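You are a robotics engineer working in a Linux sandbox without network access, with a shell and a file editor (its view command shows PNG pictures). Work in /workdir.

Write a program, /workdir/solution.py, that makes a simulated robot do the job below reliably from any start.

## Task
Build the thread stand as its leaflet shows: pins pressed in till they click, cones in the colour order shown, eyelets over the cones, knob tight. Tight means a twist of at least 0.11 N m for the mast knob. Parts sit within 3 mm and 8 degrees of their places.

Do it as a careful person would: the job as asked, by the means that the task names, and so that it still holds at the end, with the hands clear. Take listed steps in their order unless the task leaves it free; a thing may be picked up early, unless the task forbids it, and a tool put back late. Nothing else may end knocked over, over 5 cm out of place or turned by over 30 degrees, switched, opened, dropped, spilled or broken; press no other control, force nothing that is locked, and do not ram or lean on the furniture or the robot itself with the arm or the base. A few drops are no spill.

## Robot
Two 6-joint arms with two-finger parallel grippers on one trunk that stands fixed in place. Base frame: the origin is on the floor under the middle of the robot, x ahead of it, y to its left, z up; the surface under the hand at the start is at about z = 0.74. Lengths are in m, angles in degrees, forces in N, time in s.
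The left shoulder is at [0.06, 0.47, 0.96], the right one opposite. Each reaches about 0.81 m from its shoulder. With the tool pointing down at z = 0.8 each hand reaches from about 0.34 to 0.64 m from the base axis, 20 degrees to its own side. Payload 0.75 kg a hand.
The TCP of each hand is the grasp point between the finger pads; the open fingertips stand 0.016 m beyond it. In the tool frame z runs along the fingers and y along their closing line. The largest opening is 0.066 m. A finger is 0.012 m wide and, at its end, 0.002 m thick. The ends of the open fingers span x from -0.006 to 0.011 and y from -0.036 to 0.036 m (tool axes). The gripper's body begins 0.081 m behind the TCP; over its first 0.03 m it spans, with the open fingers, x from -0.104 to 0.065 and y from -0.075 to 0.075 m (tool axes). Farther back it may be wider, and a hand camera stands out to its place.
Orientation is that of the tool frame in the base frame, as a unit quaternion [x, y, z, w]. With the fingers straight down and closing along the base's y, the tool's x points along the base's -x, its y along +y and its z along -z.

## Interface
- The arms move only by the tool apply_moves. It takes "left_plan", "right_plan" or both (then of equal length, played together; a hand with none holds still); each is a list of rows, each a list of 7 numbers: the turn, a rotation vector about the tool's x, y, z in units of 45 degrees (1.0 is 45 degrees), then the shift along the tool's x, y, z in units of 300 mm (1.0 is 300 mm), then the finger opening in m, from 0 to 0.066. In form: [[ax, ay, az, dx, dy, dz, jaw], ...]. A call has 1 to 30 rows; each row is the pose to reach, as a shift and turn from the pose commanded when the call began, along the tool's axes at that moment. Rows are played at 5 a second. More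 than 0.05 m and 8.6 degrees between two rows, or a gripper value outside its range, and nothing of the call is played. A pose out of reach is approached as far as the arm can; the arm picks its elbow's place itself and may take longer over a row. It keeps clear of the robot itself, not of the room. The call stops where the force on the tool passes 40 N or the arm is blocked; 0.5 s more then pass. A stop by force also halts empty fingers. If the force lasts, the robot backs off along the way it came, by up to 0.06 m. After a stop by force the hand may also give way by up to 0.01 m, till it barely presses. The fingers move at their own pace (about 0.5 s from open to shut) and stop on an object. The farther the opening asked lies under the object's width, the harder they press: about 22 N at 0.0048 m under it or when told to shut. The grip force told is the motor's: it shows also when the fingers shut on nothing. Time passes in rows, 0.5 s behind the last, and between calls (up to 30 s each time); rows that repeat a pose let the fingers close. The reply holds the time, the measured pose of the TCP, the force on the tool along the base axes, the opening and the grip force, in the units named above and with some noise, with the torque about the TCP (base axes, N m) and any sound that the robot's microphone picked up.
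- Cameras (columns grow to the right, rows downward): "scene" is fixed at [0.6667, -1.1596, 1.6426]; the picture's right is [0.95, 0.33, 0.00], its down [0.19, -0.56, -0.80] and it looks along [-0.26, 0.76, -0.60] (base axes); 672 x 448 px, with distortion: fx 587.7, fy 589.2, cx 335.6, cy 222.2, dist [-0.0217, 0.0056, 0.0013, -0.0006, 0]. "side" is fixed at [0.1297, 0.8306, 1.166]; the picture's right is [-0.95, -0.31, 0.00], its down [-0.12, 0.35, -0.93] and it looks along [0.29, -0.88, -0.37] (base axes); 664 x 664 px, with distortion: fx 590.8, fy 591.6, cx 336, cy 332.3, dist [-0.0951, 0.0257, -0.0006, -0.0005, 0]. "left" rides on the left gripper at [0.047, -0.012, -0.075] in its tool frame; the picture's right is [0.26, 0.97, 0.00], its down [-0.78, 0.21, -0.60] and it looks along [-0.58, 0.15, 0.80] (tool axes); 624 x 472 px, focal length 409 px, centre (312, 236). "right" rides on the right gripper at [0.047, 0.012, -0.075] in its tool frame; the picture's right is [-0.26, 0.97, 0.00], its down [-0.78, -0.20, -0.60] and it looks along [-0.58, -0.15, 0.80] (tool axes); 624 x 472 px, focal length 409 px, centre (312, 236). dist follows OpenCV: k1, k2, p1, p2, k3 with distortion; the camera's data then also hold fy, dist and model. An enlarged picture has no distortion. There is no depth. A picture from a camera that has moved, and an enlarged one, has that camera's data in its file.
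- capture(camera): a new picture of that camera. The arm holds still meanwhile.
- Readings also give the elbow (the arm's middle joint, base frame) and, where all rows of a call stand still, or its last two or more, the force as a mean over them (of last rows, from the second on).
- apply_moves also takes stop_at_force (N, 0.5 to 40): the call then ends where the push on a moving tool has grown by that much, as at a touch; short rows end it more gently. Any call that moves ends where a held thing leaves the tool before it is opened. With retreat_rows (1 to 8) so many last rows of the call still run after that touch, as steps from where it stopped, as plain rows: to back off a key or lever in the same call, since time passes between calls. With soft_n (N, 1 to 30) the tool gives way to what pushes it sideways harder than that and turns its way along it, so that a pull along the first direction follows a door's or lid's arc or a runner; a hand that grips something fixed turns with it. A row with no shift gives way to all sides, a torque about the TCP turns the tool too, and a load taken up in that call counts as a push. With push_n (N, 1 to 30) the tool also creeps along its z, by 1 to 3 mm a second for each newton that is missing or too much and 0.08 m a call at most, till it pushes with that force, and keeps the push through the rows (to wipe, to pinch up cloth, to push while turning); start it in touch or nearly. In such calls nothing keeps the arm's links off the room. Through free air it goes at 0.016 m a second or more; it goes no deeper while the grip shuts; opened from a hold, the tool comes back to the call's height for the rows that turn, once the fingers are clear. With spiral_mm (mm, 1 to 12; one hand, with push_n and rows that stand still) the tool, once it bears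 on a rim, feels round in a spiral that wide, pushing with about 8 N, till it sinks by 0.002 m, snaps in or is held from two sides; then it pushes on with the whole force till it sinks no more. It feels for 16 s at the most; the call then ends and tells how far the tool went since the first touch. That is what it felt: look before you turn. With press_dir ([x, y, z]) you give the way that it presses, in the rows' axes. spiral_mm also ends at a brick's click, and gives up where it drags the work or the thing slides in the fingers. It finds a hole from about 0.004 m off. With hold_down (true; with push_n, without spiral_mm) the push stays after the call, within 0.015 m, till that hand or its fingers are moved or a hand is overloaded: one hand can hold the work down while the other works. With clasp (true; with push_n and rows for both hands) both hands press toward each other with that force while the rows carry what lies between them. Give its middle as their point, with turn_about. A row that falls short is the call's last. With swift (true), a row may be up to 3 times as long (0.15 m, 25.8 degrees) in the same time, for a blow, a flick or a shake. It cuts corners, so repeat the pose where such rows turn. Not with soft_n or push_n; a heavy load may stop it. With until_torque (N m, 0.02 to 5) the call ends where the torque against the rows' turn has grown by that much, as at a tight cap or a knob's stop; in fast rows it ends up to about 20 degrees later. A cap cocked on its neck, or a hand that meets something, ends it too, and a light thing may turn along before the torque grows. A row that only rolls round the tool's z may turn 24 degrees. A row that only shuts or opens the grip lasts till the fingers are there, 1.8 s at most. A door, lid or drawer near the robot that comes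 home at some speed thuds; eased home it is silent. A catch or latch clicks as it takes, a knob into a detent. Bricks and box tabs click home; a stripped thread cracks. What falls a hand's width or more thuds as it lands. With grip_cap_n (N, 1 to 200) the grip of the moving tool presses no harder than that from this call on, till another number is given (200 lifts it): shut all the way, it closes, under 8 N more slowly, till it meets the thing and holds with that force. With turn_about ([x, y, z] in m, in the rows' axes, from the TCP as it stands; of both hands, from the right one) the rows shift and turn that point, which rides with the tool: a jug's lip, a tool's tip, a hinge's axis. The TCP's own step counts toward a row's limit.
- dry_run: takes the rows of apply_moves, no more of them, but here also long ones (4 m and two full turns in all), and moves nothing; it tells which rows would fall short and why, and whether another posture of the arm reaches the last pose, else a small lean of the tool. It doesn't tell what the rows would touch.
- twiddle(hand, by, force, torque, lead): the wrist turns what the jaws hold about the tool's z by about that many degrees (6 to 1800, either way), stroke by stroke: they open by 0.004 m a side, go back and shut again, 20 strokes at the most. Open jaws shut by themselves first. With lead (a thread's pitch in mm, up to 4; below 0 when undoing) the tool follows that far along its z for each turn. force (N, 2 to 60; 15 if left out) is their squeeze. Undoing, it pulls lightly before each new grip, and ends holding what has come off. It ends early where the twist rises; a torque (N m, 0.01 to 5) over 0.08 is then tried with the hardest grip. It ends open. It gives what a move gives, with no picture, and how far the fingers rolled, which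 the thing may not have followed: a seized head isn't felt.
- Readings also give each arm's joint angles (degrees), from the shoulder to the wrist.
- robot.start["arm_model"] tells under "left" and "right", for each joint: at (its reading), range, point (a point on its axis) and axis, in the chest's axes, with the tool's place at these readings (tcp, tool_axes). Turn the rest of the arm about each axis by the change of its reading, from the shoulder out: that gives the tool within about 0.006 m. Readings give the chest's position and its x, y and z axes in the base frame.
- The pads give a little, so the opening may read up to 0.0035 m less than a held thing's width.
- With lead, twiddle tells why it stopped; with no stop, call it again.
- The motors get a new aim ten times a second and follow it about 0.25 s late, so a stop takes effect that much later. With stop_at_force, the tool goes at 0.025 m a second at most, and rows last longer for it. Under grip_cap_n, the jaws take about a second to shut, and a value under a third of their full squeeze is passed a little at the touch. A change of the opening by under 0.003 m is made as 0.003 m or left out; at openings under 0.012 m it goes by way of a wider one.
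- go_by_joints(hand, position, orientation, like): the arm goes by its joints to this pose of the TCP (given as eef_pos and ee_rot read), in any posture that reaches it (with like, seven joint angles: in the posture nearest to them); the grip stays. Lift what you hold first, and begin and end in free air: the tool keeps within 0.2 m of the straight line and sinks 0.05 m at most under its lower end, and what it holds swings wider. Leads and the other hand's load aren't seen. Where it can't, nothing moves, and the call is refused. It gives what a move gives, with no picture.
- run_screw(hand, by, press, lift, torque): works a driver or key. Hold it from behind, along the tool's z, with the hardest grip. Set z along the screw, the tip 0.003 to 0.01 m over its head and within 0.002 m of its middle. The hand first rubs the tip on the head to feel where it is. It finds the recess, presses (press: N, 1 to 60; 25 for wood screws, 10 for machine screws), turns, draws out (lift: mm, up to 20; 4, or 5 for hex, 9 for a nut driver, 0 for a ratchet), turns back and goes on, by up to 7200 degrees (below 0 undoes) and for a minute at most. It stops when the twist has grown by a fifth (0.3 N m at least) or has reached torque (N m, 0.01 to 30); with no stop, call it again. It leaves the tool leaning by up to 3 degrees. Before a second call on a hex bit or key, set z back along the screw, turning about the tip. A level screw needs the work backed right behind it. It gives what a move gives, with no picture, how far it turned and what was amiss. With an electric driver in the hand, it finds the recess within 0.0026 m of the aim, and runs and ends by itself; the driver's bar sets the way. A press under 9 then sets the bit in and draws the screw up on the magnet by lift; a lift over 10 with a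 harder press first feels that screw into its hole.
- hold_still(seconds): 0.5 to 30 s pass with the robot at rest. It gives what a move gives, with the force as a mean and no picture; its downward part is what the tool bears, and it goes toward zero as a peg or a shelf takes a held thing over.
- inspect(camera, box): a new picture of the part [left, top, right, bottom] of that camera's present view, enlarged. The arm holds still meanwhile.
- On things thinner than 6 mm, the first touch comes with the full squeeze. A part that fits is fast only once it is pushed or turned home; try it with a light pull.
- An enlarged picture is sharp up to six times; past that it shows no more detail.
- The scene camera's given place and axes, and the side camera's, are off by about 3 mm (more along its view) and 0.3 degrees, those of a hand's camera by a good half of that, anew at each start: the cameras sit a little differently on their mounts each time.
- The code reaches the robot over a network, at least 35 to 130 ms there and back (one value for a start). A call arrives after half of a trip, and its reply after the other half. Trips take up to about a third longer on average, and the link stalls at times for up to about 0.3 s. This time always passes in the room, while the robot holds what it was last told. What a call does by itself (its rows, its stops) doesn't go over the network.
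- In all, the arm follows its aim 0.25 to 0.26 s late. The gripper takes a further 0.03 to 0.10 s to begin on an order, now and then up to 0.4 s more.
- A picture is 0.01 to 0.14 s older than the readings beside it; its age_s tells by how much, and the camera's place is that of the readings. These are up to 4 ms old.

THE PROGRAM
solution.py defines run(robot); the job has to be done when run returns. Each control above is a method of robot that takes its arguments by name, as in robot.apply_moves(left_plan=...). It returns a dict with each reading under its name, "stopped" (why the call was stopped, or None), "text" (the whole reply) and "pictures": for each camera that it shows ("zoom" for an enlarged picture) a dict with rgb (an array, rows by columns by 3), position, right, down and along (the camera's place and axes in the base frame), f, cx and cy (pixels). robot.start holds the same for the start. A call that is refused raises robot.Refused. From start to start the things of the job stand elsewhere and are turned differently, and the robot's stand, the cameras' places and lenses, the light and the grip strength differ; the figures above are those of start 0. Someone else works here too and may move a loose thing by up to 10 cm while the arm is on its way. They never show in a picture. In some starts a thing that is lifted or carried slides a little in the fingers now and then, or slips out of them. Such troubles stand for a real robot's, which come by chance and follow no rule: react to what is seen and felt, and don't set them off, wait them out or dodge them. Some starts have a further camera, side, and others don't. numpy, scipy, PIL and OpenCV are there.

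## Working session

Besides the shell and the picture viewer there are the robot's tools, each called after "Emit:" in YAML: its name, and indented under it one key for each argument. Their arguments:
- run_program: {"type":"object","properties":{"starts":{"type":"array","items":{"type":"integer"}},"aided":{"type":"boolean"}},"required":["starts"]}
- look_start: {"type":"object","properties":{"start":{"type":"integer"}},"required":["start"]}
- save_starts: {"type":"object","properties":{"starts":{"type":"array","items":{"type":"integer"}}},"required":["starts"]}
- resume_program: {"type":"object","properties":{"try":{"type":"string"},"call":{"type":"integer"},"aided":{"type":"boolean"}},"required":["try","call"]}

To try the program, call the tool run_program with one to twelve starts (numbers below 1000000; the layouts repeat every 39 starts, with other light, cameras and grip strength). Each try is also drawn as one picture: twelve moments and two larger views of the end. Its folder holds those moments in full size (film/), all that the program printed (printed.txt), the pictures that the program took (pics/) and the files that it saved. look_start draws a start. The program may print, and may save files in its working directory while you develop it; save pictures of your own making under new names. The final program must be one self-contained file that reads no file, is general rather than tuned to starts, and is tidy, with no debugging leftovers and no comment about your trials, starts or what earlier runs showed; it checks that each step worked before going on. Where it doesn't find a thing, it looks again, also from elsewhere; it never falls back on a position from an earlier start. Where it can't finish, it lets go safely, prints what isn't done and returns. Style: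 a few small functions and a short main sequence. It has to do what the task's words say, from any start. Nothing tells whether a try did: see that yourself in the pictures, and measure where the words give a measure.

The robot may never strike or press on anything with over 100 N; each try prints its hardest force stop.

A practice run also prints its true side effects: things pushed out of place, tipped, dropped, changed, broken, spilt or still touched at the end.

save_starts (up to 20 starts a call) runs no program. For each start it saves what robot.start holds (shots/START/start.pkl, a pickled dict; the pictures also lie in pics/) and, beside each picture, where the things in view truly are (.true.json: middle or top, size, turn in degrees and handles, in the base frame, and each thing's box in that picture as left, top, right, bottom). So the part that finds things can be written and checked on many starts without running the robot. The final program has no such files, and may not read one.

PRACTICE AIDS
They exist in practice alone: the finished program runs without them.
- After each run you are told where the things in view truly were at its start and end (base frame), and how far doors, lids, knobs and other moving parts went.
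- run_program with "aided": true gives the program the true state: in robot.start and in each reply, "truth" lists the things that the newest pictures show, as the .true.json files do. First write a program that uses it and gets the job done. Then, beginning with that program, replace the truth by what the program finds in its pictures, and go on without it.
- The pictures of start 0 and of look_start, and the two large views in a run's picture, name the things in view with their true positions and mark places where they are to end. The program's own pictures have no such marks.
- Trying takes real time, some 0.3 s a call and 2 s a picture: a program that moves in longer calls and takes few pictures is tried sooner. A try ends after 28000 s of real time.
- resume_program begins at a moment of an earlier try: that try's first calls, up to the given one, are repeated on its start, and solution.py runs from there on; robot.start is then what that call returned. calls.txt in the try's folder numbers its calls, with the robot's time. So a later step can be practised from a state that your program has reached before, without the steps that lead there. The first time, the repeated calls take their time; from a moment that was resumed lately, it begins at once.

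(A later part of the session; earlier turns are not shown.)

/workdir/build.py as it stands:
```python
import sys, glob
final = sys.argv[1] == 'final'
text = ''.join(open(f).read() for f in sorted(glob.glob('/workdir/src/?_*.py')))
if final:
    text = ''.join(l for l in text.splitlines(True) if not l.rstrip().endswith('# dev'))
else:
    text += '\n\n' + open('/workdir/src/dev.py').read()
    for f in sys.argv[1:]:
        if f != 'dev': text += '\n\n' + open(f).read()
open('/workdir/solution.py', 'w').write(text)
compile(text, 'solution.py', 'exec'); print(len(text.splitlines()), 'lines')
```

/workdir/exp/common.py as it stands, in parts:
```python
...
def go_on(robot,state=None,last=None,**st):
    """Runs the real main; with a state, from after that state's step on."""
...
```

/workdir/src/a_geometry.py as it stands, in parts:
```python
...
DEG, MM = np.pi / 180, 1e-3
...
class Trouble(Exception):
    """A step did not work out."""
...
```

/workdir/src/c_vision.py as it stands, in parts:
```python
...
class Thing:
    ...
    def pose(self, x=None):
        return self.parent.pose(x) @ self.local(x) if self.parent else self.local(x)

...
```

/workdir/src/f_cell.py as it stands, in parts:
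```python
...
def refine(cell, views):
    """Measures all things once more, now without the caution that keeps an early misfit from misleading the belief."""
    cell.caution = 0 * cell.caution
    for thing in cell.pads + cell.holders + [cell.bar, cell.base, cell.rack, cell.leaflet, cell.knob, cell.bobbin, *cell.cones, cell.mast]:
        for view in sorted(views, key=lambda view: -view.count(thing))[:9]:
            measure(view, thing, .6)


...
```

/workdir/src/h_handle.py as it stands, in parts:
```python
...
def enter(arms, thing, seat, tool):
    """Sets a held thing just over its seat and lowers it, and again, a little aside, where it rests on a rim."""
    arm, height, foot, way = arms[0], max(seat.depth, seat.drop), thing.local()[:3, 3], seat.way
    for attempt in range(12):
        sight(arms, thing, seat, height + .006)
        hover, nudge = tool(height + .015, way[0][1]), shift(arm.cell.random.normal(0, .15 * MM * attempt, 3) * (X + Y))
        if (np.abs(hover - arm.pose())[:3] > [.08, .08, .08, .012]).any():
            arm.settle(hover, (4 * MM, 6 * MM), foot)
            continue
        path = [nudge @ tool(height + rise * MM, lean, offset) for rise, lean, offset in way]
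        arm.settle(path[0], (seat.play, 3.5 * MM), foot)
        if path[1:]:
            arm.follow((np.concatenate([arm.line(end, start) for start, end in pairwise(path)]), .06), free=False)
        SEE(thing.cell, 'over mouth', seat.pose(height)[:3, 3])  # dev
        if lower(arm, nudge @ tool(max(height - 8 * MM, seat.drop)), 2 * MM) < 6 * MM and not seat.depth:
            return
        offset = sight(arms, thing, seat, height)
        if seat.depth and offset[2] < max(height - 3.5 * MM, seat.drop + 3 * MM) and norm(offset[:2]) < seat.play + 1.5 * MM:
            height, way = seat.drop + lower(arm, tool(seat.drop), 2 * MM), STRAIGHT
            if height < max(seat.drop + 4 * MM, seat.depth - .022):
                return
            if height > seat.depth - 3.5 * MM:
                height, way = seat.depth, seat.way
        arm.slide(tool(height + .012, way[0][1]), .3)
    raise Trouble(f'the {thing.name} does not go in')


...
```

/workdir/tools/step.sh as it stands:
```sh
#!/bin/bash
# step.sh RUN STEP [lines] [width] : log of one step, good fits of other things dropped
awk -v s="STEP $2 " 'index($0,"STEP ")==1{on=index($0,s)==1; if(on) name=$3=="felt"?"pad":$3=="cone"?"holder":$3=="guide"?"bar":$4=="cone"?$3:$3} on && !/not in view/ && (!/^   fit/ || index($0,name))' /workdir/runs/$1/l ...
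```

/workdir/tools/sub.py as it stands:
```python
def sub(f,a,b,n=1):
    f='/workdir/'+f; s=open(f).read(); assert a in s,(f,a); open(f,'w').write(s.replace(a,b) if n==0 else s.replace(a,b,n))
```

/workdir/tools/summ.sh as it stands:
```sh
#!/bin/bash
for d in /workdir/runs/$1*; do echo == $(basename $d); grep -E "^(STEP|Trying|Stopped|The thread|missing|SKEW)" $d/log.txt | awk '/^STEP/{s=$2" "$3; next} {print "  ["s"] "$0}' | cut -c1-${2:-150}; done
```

```bash
cd /workdir; bash tools/summ.sh 054; bash tools/step.sh 054_start74 13 70 150
```

```text
== 054_start41
  [8 felt] Trying again: the felt pad is not where it was thought to be.
  [8 felt] Trying again: the right hand does not get to its place.
  [tighten cpu] SKEW 0.36502578797329166 h 6.073407930675188
  [end cpu] The thread stand is built.
== 054_start52
  [5 felt] Trying again: the felt pad was missed.
  [tighten cpu] SKEW -0.5733824298167938 h 6.458944275809841
  [end cpu] The thread stand is built.
== 054_start66
  [7 felt] Trying again: the felt pad is not where it was thought to be.
  [tighten cpu] SKEW 0.2736187446961227 h 7.40886857871314
  [end cpu] The thread stand is built.
== 054_start67
  [8 felt] Trying again: the felt pad was missed.
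  [tighten cpu] SKEW 1.2418956258953213 h 6.253739869409685
  [end cpu] The thread stand is built.
== 054_start68
  [tighten cpu] SKEW -1.1994747939027677 h 6.208146613368854
  [end cpu] The thread stand is built.
== 054_start69
  [tighten cpu] SKEW -0.49625612698387495 h 6.183535143104308
  [end cpu] The thread stand is built.
== 054_start70
  [tighten cpu] SKEW -1.262047630419193 h 6.256701756692252
  [end cpu] The thread stand is built.
== 054_start71
  [tighten cpu] SKEW 0.2824439868900907 h 6.413487701109631
  [end cpu] The thread stand is built.
== 054_start72
  [tighten cpu] SKEW -1.32415266944653 h 6.102032964668609
  [end cpu] The thread stand is built.
== 054_start73
  [2 pin] Trying again: the rack has moved.
  [2 pin] Trying again: the pin slipped out.
  [5 felt] Trying again: the felt pad was missed.
  [5 felt] Trying again: the fingers do not get round the felt pad.
  [5 felt] Trying again: the felt pad is not where it was thought to be.
  [5 felt] Trying again: the felt pad was missed.
  [5 felt] Trying again: the felt pad is not where it was thought to be.
  [6 felt] Trying again: the felt pad is not where it was thought to be.
  [9 cone] Trying again: the cone holder is not where it was thought to be.
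  [9 cone] Trying again: the cone holder is not where it was thought to be.
  [9 cone] Trying again: the right hand does not get to its place.
  [9 cone] Trying again: the cone holder is not where it was thought to be.
  [9 cone] Trying again: the cone holder is not where it was thought to be.
  [9 cone] Trying again: the cone holder does not go in.
  [20 knob] Trying again: the left hand does not get to its place.
  [20 knob] Trying again: the knob slipped out.
  [20 knob] Trying FAILED STEP no way to bring the knob to its place
  [20 knob] Stopped: no way to bring the knob to its place. Not done: knob, tightening the knob
== 054_start74
  [10 cone] Trying again: the cone holder is not where it was thought to be.
  [13 bobbin] Trying again: the bobbin does not go in.
  [tighten cpu] SKEW -0.3222903323425032 h 6.194423533442148
  [end cpu] The thread stand is built.
== 054_start75
  [tighten cpu] SKEW -1.2661660271563715 h 4.78978245265705
  [end cpu] The thread stand is built.
STEP 13 bobbin cpu 268 wall 1971
PLAN bobbin at [297. 53. 740.] right cost 0.9 tilt 24 off 0 goal [60. -129. 22.]
 LOOK 590 bobbin
 fit 1804 r bobbin 0.88 w 0.2 d [0.5 -0.3 0.4] [0. 0. -0.] 
 fit 1805 r bobbin 0.80 w 0.5 d [0. -0. 0.1] [0. 0. -0.1] 
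 fit 1806 r bobbin 0.87 w 0.2 d [0.3 -0.1 0.3] [0. 0. -0.1] 
 fit 1807 r bobbin 0.80 w 0.4 d [0.1 -0.1 0.2] [0. 0. -0.1] 
 locate bobbin [0.87 0.8] own [1. -1.1 -0.2 0. 0. -0.4]
978.2 r settle p [301.1 53.7 773.9] err [3.7 2.2 1.7] [0.5 -0.5 0.] F [0.5 1.4 2.3] gap 0.0386 0.1 
979.9 r settle p [296.2 50.9 770.4] err [-1.2 -0.6 -1.8] [-0.3 0.1 0.1] F [-0.7 -2.3 1.2] gap 0.0386 0.0 
981.1 r lower 2.8 p [297.6 53.7 762.4] err [0.3 2.3 2.8] [0.4 -0.3 0.1] F [-2.2 -3.8 2.] gap 0.0386 0.1 
981.9 r lower -0.5 p [296. 51.1 759.1] err [-1.4 -0.4 -0.5] [-0.1 -0. 0.2] F [0.4 0.4 1.3] gap 0.0386 0.1 
983.4 r gripped p [295.9 49.2 758.3] F [-0.9 -1.52 1.88] gap 0.0189 11.4 
 watch left merit 1.02 az 83 el 18 dist 0.34
 LOOK 600 bobbin
 locate base [0.84 0.8 0.69 0.94] own [-14.9 29. -0.1 0.1 -0.1 1.9]
 locate rack [0.9 0.86 0.67 0.] own [-3.9 -6.5 -0.1 -0. 0.1 -0.]
 fit 1830 l bobbin 0.74 w 1.5 d [1. -2.4 0.3] [0.3 4.7 -0.] 
 fit 1831 r bobbin 0.63 w 2.8 d [-0.4 -1.1 -0.4] [0.2 -1.3 0.] 
 fit 1832 l bobbin 0.74 w 2.1 d [1.7 4.5 1.1] [-0.4 -2.1 0.] 
 fit 1833 r bobbin 0.76 w 2.1 d [-0.6 -0.3 0.4] [-0.1 -0.2 0.] 
 fit 1834 l bobbin 0.76 w 1.1 d [-0.8 -3.2 -0.8] [0.1 0.7 0.] 
 fit 1835 r bobbin 0.72 w 0.8 d [-0.3 0. 0.1] [-0. -0.3 -0.] 
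 fit 1836 l bobbin 0.66 w 1.3 d [1.1 3.6 0.9] [-0.1 -0.5 0.] 
 fit 1837 r bobbin 0.77 w 1.2 d [-0.5 -0.1 0.4] [-0.1 -0.1 0.] 
 locate bobbin [0.76 0.72 0.66 0.77] own [-1.9 -1.5 0.6 0.2 0.8 -0.1]
 where bobbin [-3.2 -1.6 34.4] lean [0.8 0.5] yaw 8.3 own [-1.9 -1.5 0.6 0.2 0.8 -0.1]
1000.4 r settle p [547.8 -49.1 800.7] err [0.5 -3.4 -2.2] [-0. 0.3 -0.4] F [-3.6 -3.8 1.5] gap 0.0189 11.9 
1002.2 r settle p [547. -46.6 802.6] err [-0.4 -1. -0.3] [-0.3 -0.2 -0.] F [-3.3 -3.9 1.9] gap 0.0189 11.2 
1003.9 r settle p [547.8 -44.2 805.3] err [0.4 1.4 2.4] [0.3 -0.1 -0.1] F [2.2 1.4 1.8] gap 0.0189 11.3 
1005.7 r settle p [548. -44.8 804.2] err [0.6 0.8 1.3] [0.2 -0.2 0.1] F [2.1 1.7 2.] gap 0.0189 11.6 
1007.2 r lower 3.5 p [547.9 -45.3 795.4] err [0.5 0.3 3.5] [0. -0.1 0.1] F [-3.5 -2.4 6.] gap 0.0189 11.4 
1008.0 r lower 3.6 p [547.9 -45.4 795.4] err [0.5 0.2 3.6] [-0. -0.1 0.1] F [-5.6 -5.8 5.9] gap 0.0189 11.1 
1008.8 r lower 3.2 p [547.9 -45.6 795.] err [0.5 0. 3.2] [-0.1 -0. -0.1] F [-9.3 -10.3 8.1] gap 0.0189 11.3 
1009.7 r lower -5.0 p [547.2 -46.5 786.8] err [-0.2 -0.9 -5.] [-0.4 0.3 -0.1] F [-2.5 -3.1 2.8] gap 0.0189 10.4 
 LOOK 612 bobbin
 locate base [0.87 0.95 0.65 0.] own [-14.2 29.8 -0.2 0.1 -0.1 1.9]
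 locate rack [0.96 0.87 1. 0.] own [-4.5 -6.4 -0.1 -0. 0.1 0.]
 fit 1857 l bobbin 0.61 w 1.5 d [-1.4 -0.7 1.3] [-0.1 3.6 0.] 
 fit 1858 l bobbin 0.57 w 1.7 d [-0.4 -2.5 -0.6] [-0.1 1.5 0.] 
 fit 1859 l bobbin 0.64 w 0.7 d [-0.4 -0.2 -0.2] [-0.1 0.7 0.] 
 fit 1860 l bobbin 0.59 w 1.2 d [-0.4 -2.1 -0.6] [0. 0.8 -0.] 
 locate bobbin [0.64 0. 0.59 0.] own [-2.1 -1.5 -1.6 0.4 7.4 -0.2]
 fit 1861 l bobbin 0.54 w 1.1 d [-1.4 0.7 2.5] [-0.1 9.9 0.] 
 fit 1862 l bobbin 0.65 w 0.9 d [0.1 0.4 0.4] [0.1 0.1 0.] 
 fit 1863 l bobbin 0.62 w 0.5 d [0. 0.1 -0.2] [-0. 0.4 0.] 
 fit 1864 l bobbin 0.69 w 1.3 d [-0.1 -0.3 0.2] [0.1 0.3 -0.] 
 locate bobbin [0.62 0. 0.69 0.] own [-2.2 -1.5 -2. 0.1 11.5 -0.]
 fit 1865 l bobbin 0.64 w 1.1 d [-1.8 -1.4 2.] [0.3 10. -0.] 
 fit 1866 l bobbin 0.43 w 0.7 d [-0.6 -2.2 -1.] [0. 0.3 -0.] 
 fit 1867 l bobbin 0.62 w 0.3 d [-0.1 -0.2 -0.2] [0.1 0.3 -0.] 
 fit 1868 l bobbin 0.43 w 0.4 d [-0.3 -1.4 -0.6] [-0. 0.1 0.] 
 locate bobbin [0.43 0. 0.62 0.] own [-2.2 -1.5 -2. -0.2 11.4 0.1]
 where bobbin [-1.5 -1.6 7.5] lean [6.7 1.4] yaw 7.9 own [-2.1 -1.5 -1.6 0.4 7.4 -0.2]
 LOOK 617 bobbin
 locate base [0.86 0.91 0.69 0.86] own [-14.2 29.8 -0.2 0.1 -0.1 1.9]
 locate rack [0.94 0.8 0.96 0.] own [-4.2 -6.3 -0.1 0. 0.1 0.]
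 fit 1891 l bobbin 0.72 w 0.4 d [0.7 -0.2 0.2] [0. -0.5 -0.] 
 fit 1892 l bobbin 0.56 w 1.9 d [-0.1 1.1 0.1] [-0.5 0.1 0.] 
 fit 1893 l bobbin 0.65 w 0.9 d [0.8 1. 0.6] [0. -0.1 -0.] 
 fit 1894 l bobbin 0.57 w 2.1 d [-0.3 0.5 -0.2] [-0.1 0. -0.] 
 locate bobbin [0.65 0. 0.57 0.] own [-2.5 -1.5 -1.5 0.9 7. -0.5]
 fit 1895 l bobbin 0.69 w 0.3 d [0.5 -1.2 0.1] [0.1 0.7 -0.] 
 fit 1896 l bobbin 0.54 w 2.5 d [0. 1.2 -0.1] [-0.6 -1.9 -0.] 
 fit 1897 l bobbin 0.66 w 0.6 d [0.4 0.6 0.4] [-0. -0.2 -0.] 
 fit 1898 l bobbin 0.67 w 2.0 d [0.3 2.1 0.3] [-0.2 -0.4 -0.] 
 locate bobbin [0.66 0. 0.67 0.] own [-2.6 -1.4 -1.4 1. 5.7 -0.5]
 fit 1899 l bobbin 0.82 w 1.8 d [-1.7 -8.9 -2.3] [-0.2 -3.7 -0.] 
 fit 1900 l bobbin 0.60 w 1.2 d [0.6 1.4 0.2] [0.2 -0.3 0.1] 
 fit 1901 l bobbin 0.77 w 1.9 d [-2.8 -9.3 -2.5] [-0.1 -0.1 -0.] 
```

```bash
cd /workdir; bash tools/step.sh 054_start52 5 40 170; echo; bash tools/step.sh 054_start67 8 40 170; ls runs/054_start{52,67,74}/see
```

```text
STEP 5 pad cpu 108 wall 873
PLAN pad at [396. -190. 740.] right cost 0.5 tilt 33 off 0 goal [0. 0. 18.]
 LOOK 214 pad
 locate base [0.85 0.72] own [-22. -48.4 -0.1 -0. -0.1 -0.8]
 fit 762 r pad 0.91 w 1.8 d [1.6 -2.1 -1.2] [-0. 0. -0.] 
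 fit 763 r pad 0.98 w 1.4 d [1.4 -1.5 -1.] [0. 0. -0.] 
 fit 764 r pad 0.93 w 2.1 d [0.7 -1.1 -0.4] [0. 0. 0.] 
 fit 765 r pad 0.91 w 1.5 d [0.6 -0.8 -0.4] [0. 0. 0.] 
 fit 767 r pad 0.86 w 1.2 d [0.5 0.2 -0.7] [-0. 0.1 -0.6] 
 fit 768 r pad 0.86 w 1.0 d [0.5 0.2 -0.5] [-0. 0.1 -0.4] 
 fit 769 r pad 0.88 w 0.9 d [0.5 0.2 -0.5] [-0. 0. -0.3] 
 fit 770 r pad 0.88 w 0.8 d [0.4 0.2 -0.3] [-0. 0. -0.3] 
 locate pad [0.88 0.88] own [0.8 0.2 -0.4 0.2 0.1 -1.6]
356.0 r settle p [395.8 -188.2 771.8] err [1. -1.5 0.2] [-0.1 0.1 -0.1] F [-3.2 -4.6 3.2] gap 0.066 0.1 
357.7 r settle p [394.6 -186.6 771.5] err [-0.1 0.1 -0.1] [0.2 -0.1 -0.2] F [-2.1 -3.8 2.8] gap 0.066 0.1 
359.1 r lower 0.4 p [394.5 -186.3 759.5] err [-0.2 0.4 0.4] [0.1 -0.1 0.3] F [-3.1 -4.1 2.7] gap 0.066 0.0 
363.9 r gripped p [395.1 -185.6 758.7] F [-2.61 -3.71 1.82] gap 0.0 15.8 
Trying again: the pad was missed.
363.9 r MISHAP pad p [395.1 -185.6 758.7] F [-2.61 -3.71 1.82] gap 0.0 15.8 
 believed [396. -190. 740.] text: time_s: 363.9 left_eef_pos: [0.2858, 0.4646, 1.0689] left_ee_rot: [-0.017, 0.994, -0.011, -0.111] left_contact_force: [1.7, -0.5, 0.3] l
 truth [('pad', [0.485, -0.25, 0.744], [0.058, 0.055, 0.008], -77.0), ('felt pad', [0.688, -0.301, 0.744], [0.058, 0.055, 0.008], -75.0), ('felt pad', [0.399, -0.28, 0.74
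STATE mishap771 call 221
 locate base [0.74 0.87 0.87 0.88] own [-22.5 -49.1 -0.2 -0. -0.1 -0.7]
 locate rack [0.95 0.94 0.86 0.87] own [-20.7 35.3 -0.1 0. 0. 0.8]
 fit 788 r pad 0.24 w 1.3 d [-0.2 -0. -5.1] [0.5 -0.7 0.] FAIL
 fit 789 r pad 0.18 w 1.4 d [-0.1 -0.2 -5.5] [0.3 0.1 -0.] FAIL
 fit 790 r pad 0.22 w 1.5 d [-0.1 0.4 -6.] [-0.2 0.7 0.] FAIL
 fit 791 r pad 0.29 w 1.4 d [-0.4 0.3 -5.4] [0.2 -0. 0.] FAIL
 fit 792 r pad 0.12 w 3.4 d [0.4 1.3 12.] [-1.3 1.3 0.] FAIL
 fit 793 r pad 0.03 w 1.0 d [0.3 -0.8 -2.2] [0.5 0.2 -0.] FAIL
 fit 794 r pad 0.09 w 1.8 d [-0.2 -0.3 -6.9] [0.3 -0.3 -0.] FAIL
 fit 795 r pad 0.09 w 2.5 d [1.3 -0.5 8.2] [0.1 0.9 -0.] FAIL
 fit 796 r pad 0.09 w 0.8 d [-0.2 0.5 2.4] [-0.1 -0.1 0.] FAIL
 fit 797 r pad 0.11 w 1.8 d [0.8 0.9 5.1] [-1.2 0.3 0.] FAIL
 fit 798 r pad 0.07 w 1.3 d [-0. 1.3 -0.7] [-0.9 0.9 0.] FAIL
 fit 799 r pad 0.17 w 1.8 d [0.8 -0.4 6.2] [-0.1 0.3 -0.] FAIL
 fit 800 r pad 0.15 w 1.4 d [-0.5 1. 2.8] [-0.5 -0.5 0.] FAIL
 fit 801 r pad 0.16 w 2.1 d [-0.1 -0.8 -7.7] [1. -0.3 -0.] FAIL
 fit 802 r pad 0.07 w 1.1 d [-0.5 -0.4 -3.6] [0.5 -0.3 -0.] FAIL
 fit 803 r pad 0.09 w 1.1 d [-0.2 -0.4 -3.7] [0.4 -0.2 -0.] FAIL

STEP 8 pad cpu 164 wall 1295
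PLAN pad at [392. -224. 740.] right cost 3.5 tilt 12 off 0 relay [-180. -80. 0.]
 LOOK 382 pad
 fit 1110 r pad 0.79 w 0.5 d [-0.2 -0.9 -0.3] [0. -0. 0.] 
 fit 1111 r pad 0.82 w 0.5 d [-0.1 0.1 -0.2] [-0. -0. -0.2] 
 fit 1112 r pad 0.79 w 0.3 d [0. 0.2 -0.2] [-0. -0. 0.1] 
 fit 1113 r pad 0.84 w 0.6 d [-0.1 0. -0.2] [-0. 0. -0.] 
 locate pad [0.79 0.84] own [2. 1.7 0.1 0.1 0. -0.1]
633.4 r settle p [393.4 -225.6 773.3] err [0.4 -0.7 0.9] [0.1 -0.1 -0.3] F [0.5 0.2 1.3] gap 0.0655 0.1 
634.9 r lower 1.4 p [393.2 -224.1 761.2] err [0.2 0.8 1.4] [0. -0.3 0.1] F [-3.1 -2.7 2.1] gap 0.0655 0.0 
636.5 r gripped p [393.2 -223.6 761.2] F [-3.12 -3.11 2.17] gap 0.0522 3.7 
 LOOK 389 pad
 fit 1114 r pad 0.81 w 1.5 d [0.1 0. 1.6] [-1.2 1.8 -0.4] 
 fit 1115 r pad 0.78 w 0.3 d [-0.1 0. 0.1] [-0.1 0. -0.] 
 fit 1116 r pad 0.79 w 0.4 d [-0.2 -0. 0.2] [0. 0.2 -0.] 
 fit 1117 r pad 0.78 w 0.5 d [0. 0. -0.] [-0. -0.1 -0.] 
 locate pad [0.79 0.78] own [-0.5 0.1 -1.6 1.4 1.9 0.2]
 where pad [-1.2 1.7 14.6] lean [0. 2.6] yaw 56.0 own [-0.5 0.1 -1.6 1.4 1.9 0.2]
646.2 r settle p [358.8 -2.6 760.8] err [1.8 -1.6 -0.4] [0. -0.3 0.1] F [1.5 0.2 3.7] gap 0.049 3.7 
647.0 r lower 0.9 p [358.8 -0.8 759.1] err [1.8 0.2 0.9] [-0.1 -0.1 -0.3] F [-3.9 -7. 3.6] gap 0.0489 3.4 
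 LOOK 395 pad
 fit 1119 r pad 0.75 w 1.1 d [2.7 -0.2 -0.7] [-0. 0. 0.2] 
 fit 1120 r pad 0.63 w 0.6 d [0.1 0.2 -0.4] [-0. 0. 0.1] 
 fit 1121 r pad 0.73 w 0.6 d [0.2 0.3 -0.6] [-0. 0. 0.1] 
 fit 1122 r pad 0.65 w 0.5 d [0.2 0.1 -0.3] [-0. 0. 0.1] 
 locate pad [0.73 0.65] own [2.4 -0.3 -0.1 -0.1 0.1 0.5]
 fit 1123 r pad 0.76 w 1.0 d [2.7 -0.1 -0.6] [-0.2 0.1 -2.4] 
 fit 1124 r pad 0.67 w 0.6 d [0.1 0.1 -0.1] [-0.1 0.1 0.6] 
 fit 1125 r pad 0.75 w 0.4 d [0.1 0.1 -0.3] [-0. 0. -0.2] 
 fit 1126 r pad 0.68 w 0.3 d [0. 0. -0.] [-0. 0. 0.4] 
 locate pad [0.75 0.68] own [2.5 -0.3 -0.2 -0.3 0.3 -1.7]
 where pad [2.4 -0.3 -0.1] lean [0.1 0.1] yaw 0.5 own [2.4 -0.3 -0.1 -0.1 0.1 0.5]
PLAN pad at [358. -2. 739.] left cost 0.3 tilt 12 off 0 goal [0. 0. 18.]
 LOOK 399 pad
 fit 1129 l pad 0.83 w 0.8 d [0.1 -0.5 -0.2] [0.1 0.1 -1.6] 
 fit 1130 l pad 0.75 w 1.0 d [0.1 -0.1 -0.1] [0.1 0.1 -0.6] 
 fit 1131 l pad 0.82 w 0.5 d [0.1 -0. -0.2] [0. 0. -0.2] 
 fit 1132 l pad 0.70 w 0.7 d [0.1 -0.1 -0.1] [0. 0. -0.1] 
 locate pad [0.82 0.7] own [2.5 -0.8 -0.1 0.1 0.3 -2.]
662.6 l settle p [360.9 -5.5 769.7] err [1.4 -0.6 -2.] [-0.1 0. 0.] F [0.8 -1.7 1.8] gap 0.0645 0.1 
runs/054_start52/see:
0771_mishap.jpg

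runs/054_start67/see:
1133_mishap.jpg

runs/054_start74/see:
1448_mishap.jpg
2689_mishap.jpg
```

```bash
cd /workdir; grep -A3 -B8 "Trying again" runs/054_start67/log.txt | grep -v "^   fit" | cut -c1-420; echo; grep -A3 "Trying again" runs/054_start52/log.txt | grep truth; echo; grep -B25 -A3 "Trying again: the cone holder" runs/054_start74/log.txt | grep -v "^   fit.*\(base\|rack\|pin\|pad\)" | cut -c1-260; grep -A60 "mishap1133" runs/054_start67/log.txt | grep -E "adopt|PLAN"| head
```

```text
   locate felt pad [0.82 0.7 ] own [ 2.5 -0.8 -0.1  0.1  0.3 -2. ]
662.6 l settle p [360.9  -5.5 769.7] err [ 1.4 -0.6 -2. ] [-0.1  0.   0. ] F [ 0.8 -1.7  1.8] M [0.05, 0.08, 0.01] gap 0.0645 0.1  
664.4 l settle p [359.4  -4.2 771.1] err [-0.   0.7 -0.6] [-0.2 -0.1  0.1] F [-0.2 -0.8  1.6] M [0.03, 0.05, 0.08] gap 0.0645 0.1  
665.6 l lower 0.0 p [360.5  -4.8 759.2] err [1.1 0.  0. ] [-0.   0.2  0.2] F [-4.1  6.7  3.3] M [0.07, 0.04, -0.02] gap 0.0645 0.0  
670.3 l gripped p [361.3  -6.2 759.5]  F [-2.53  4.11  1.5 ] M [-0.01, -0.07, 0.0] gap 0.0008 0.0  
Trying again: the felt pad was missed.
670.3 l MISHAP felt pad p [361.3  -6.2 759.5]  F [-2.53  4.11  1.5 ] M [-0.01, -0.07, 0.0] gap 0.0008 0.0  
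   believed [358.  -3. 739.] text: time_s: 670.3 left_eef_pos: [0.3654, 0.0009, 0.7606] left_ee_rot: [0.483, 0.87, -0.036, 0.091] left_contact_force: [-3.2, 4.8, 1.9] left_mean force: [-2.53, 4.11, 1.5] left_moment: [-0.01, -0.07, 0.0] left_finger_gap: 0.0008 left_finger_force: 0.0 left_joint angles: [57.4, 48.9, 0.0, 72.5, -1.9, 47.
   truth [('felt pad', [0.541, 0.127, 0.766], [0.058, 0.055, 0.008], 161.0), ('felt pad', [0.52, -0.236, 0.744], [0.058, 0.055, 0.008], -92.0), ('felt pad', [0.541, 0.041, 0.766], [0.058, 0.055, 0.008], 153.0), ('felt pad', [0.358, -0.072, 0.744], [0.058, 0.055, 0.008], -51.0)]

   truth [('felt pad', [0.485, -0.25, 0.744], [0.058, 0.055, 0.008], -77.0), ('felt pad', [0.688, -0.301, 0.744], [0.058, 0.055, 0.008], -75.0), ('felt pad', [0.399, -0.28, 0.744], [0.058, 0.055, 0.008], -94.0), ('felt pad', [0.347, -0.139, 0.744], [0.058, 0.055, 0.008], 3.0)]

   fit 1434 r cone holder share 0.77 n 79 w 1.1 d [ 0.5  0.2 -0.2] [ 0.  0. -0.] sd [0.22 0.1  0.04 0.07 0.09 1.34] 
   fit 1435 l cone holder share 0.87 n 64 w 0.8 d [ 0.3 -0.2 -0.6] [ 0.  -0.   0.1] sd [0.08 0.06 0.16 0.07 0.09 1.3 ] 
   locate cone holder [0.85 0.91 0.77 0.87] own [ 0.6  0.   0.4  0.3 -0.1  0.3]
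   where cone holder [0.6 0.  0.4] lean [-0.1 -0.3] yaw 0.3 sd [0.15 0.13 0.14] own [ 0.6  0.   0.4  0.3 -0.1  0.3]
STATE s9 call 462
STEP 10 cone holder cpu 210 wall 1559
PLAN cone holder at [ 391. -232.  740.] right cost 0.6 tilt 33 off 0 goal [ 0.  0. 26.]
   LOOK 463 cone holder
   fit cone holder not in view
   fit cone holder not in view
   fit 1436 r cone holder share 0.02 n 90 w 1.1 d [3.1 1.5 0.1] [ 0. -0. -0.] sd [0.85 1.73 1.09 0.14 0.13 2.16] FAIL
   fit 1437 r cone holder share 0.02 n 90 w 1.1 d [3.1 1.7 0.1] [ 0. -0. -0.] sd [0.66 1.71 1.09 0.14 0.13 2.16] FAIL
   fit 1438 r cone holder share 0.02 n 90 w 1.0 d [3.  1.5 0.1] [ 0. -0. -0.] sd [0.85 1.73 1.09 0.14 0.13 2.17] FAIL
   fit 1439 r cone holder share 0.02 n 90 w 1.1 d [3.2 1.7 0.1] [ 0. -0. -0.] sd [0.64 1.7  1.09 0.14 0.13 2.17] FAIL
   locate cone holder [0. 0.] own [ 3.   0.4  0.2  0.  -0.   0. ]
   fit 1440 r cone holder share 0.05 n 91 w 2.7 d [-18.4  17.4   0.6] [-0. -0. -0.] sd [0.98 2.25 1.25 0.33 0.33 6.32] FAIL
   fit 1441 r cone holder share 0.05 n 91 w 2.7 d [-18.5  17.2   0.5] [-0.  0. -0.] sd [0.94 2.23 1.25 0.33 0.33 6.32] FAIL
   fit 1442 r cone holder share 0.05 n 91 w 2.7 d [-18.4  17.4   0.6] [-0. -0. -0.] sd [0.98 2.25 1.25 0.33 0.33 6.33] FAIL
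   fit 1443 r cone holder share 0.05 n 91 w 2.7 d [-18.5  17.2   0.5] [-0. -0. -0.] sd [0.94 2.23 1.25 0.33 0.33 6.33] FAIL
   locate cone holder [0. 0.] own [ 3.   0.4  0.2  0.  -0.   0. ]
   fit 1444 r cone holder share 0.05 n 91 w 2.7 d [-18.5  17.2   0.5] [-0.  0. -0.] sd [0.94 2.23 1.25 0.33 0.33 6.32] FAIL
   fit 1445 r cone holder share 0.05 n 91 w 2.7 d [-18.4  17.4   0.6] [-0. -0. -0.] sd [0.98 2.25 1.25 0.33 0.33 6.32] FAIL
   fit 1446 r cone holder share 0.05 n 91 w 2.7 d [-18.5  17.2   0.5] [-0. -0. -0.] sd [0.94 2.23 1.25 0.33 0.33 6.33] FAIL
   fit 1447 r cone holder share 0.05 n 91 w 2.7 d [-18.4  17.4   0.6] [-0. -0. -0.] sd [0.98 2.25 1.25 0.33 0.33 6.33] FAIL
   locate cone holder [0. 0.] own [ 3.   0.4  0.2  0.  -0.   0. ]
Trying again: the cone holder is not where it was thought to be.
744.5 r MISHAP cone holder p [ 381.2 -207.7  811.3]  F [-2.6 -3.6  1.6] M [-0.03, 0.08, 0.0] gap 0.0543 0.1  
   believed [ 391. -232.  740.] text: time_s: 744.5 left_eef_pos: [0.2797, 0.4727, 1.0725] left_ee_rot: [0.004, 0.991, 0.02, -0.131] left_contact_force: [3.9, -0.2, 0.5] left_moment: [-0.01, -0.05, -0.03] left_finger_gap: 0.0446 left_finger_force: 0.0 left_joi
   truth [('cone holder', [0.415, -0.38, 0.759], [0.042, 0.04, 0.037], 118.0), ('cone holder', [0.382, -0.131, 0.759], [0.042, 0.04, 0.037], 154.0), ('cone holder', [0.311, -0.157, 0.759], [0.042, 0.04, 0.037], 131.0), ('cone holder', [0.492, 0.128, 0.789], [0
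   adopt felt pad []
   adopt felt pad [(-0.48, [352, -72]), (-0.6, [290, 187]), (-0.6, [290, 159])]
   adopt felt pad [(0.78, [353, -77]), (-0.6, [290, 187]), (-0.6, [290, 159])]
PLAN felt pad at [353. -77. 742.] left cost 0.4 tilt 24 off 0 goal [ 0.  0. 18.]
```

```bash
cd /workdir; cp -r src src_bak3; cat > /tmp/e.py <<'EOF'
exec(open('tools/sub.py').read())
sub('src/h_handle.py', """        if (np.abs(hover - arm.pose())[:3] > [.08, .08, .08, .012]).any():
""", """        if (np.abs(hover - arm.pose())[:3] > [.45, .45, .45, .04]).any():
            raise Trouble(f'the {thing.name} has turned in the fingers')
        if (np.abs(hover - arm.pose())[:3] > [.08, .08, .08, .012]).any():
""")
sub('src/h_handle.py', """        if seat.depth and offset[2] < max(height - 3.5 * MM, seat.drop + 3 * MM) and norm(offset[:2]) < seat.play + 1.5 * MM:
""", """        centred = norm(offset[:2]) < seat.play + 1.2 * MM + .2 * np.clip(seat.depth - offset[2], 0, .012)
        if seat.depth and centred and offset[2] < max(height - 3.5 * MM, seat.drop + 3 * MM):
""")
sub('src/f_cell.py', """    cell.caution = 0 * cell.caution
    for thing in cell.pads + cell.holders + [cell.bar, cell.base, cell.rack, cell.leaflet, cell.knob, cell.bobbin, *cell.cones, cell.mast]:
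""", """    cell.caution, flat = 0 * cell.caution, cell.pads + cell.holders + [cell.bar]
    for thing in flat + [cell.base, cell.rack, cell.leaflet, cell.knob, cell.bobbin, *cell.cones, cell.mast]:
""")
EOF
python /tmp/e.py; cat tools/sub.py; grep -n "hover - arm" -B3 -A3 src/h_handle.py; awk 'length>130{print FILENAME": "FNR": "length}' src/?_*.py | grep -v dev; du -sh runs; find . -type f | wc -l; df -h . | tail -1
```

```text
def sub(f,a,b,n=1):
    f='/workdir/'+f; s=open(f).read(); assert a in s,(f,a); open(f,'w').write(s.replace(a,b) if n==0 else s.replace(a,b,n))
151-    for attempt in range(12):
152-        sight(arms, thing, seat, height + .006)
153-        hover, nudge = tool(height + .015, way[0][1]), shift(arm.cell.random.normal(0, .15 * MM * attempt, 3) * (X + Y))
154:        if (np.abs(hover - arm.pose())[:3] > [.45, .45, .45, .04]).any():
155-            raise Trouble(f'the {thing.name} has turned in the fingers')
156:        if (np.abs(hover - arm.pose())[:3] > [.08, .08, .08, .012]).any():
157-            arm.settle(hover, (4 * MM, 6 * MM), foot)
158-            continue
159-        path = [nudge @ tool(height + rise * MM, lean, offset) for rise, lean, offset in way]
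src/b_shapes.py: 50: 132
src/b_shapes.py: 114: 132
src/f_cell.py: 40: 133
src/i_job.py: 39: 143
3.5G	runs
16975
/dev/vda        252G  5.2G   76G   7% /
```

```bash
cd /workdir; rm -rf runs/053_* runs/054_*/{fits,looks,pics}; rm -f runs/054_*/*.state; find . -type f | wc -l; cat > exp/whole.py <<'EOF'
def run(robot): go_on(robot,save=False)
EOF
python build.py exp/common.py exp/whole.py
```

```text
1376
1858 lines
```

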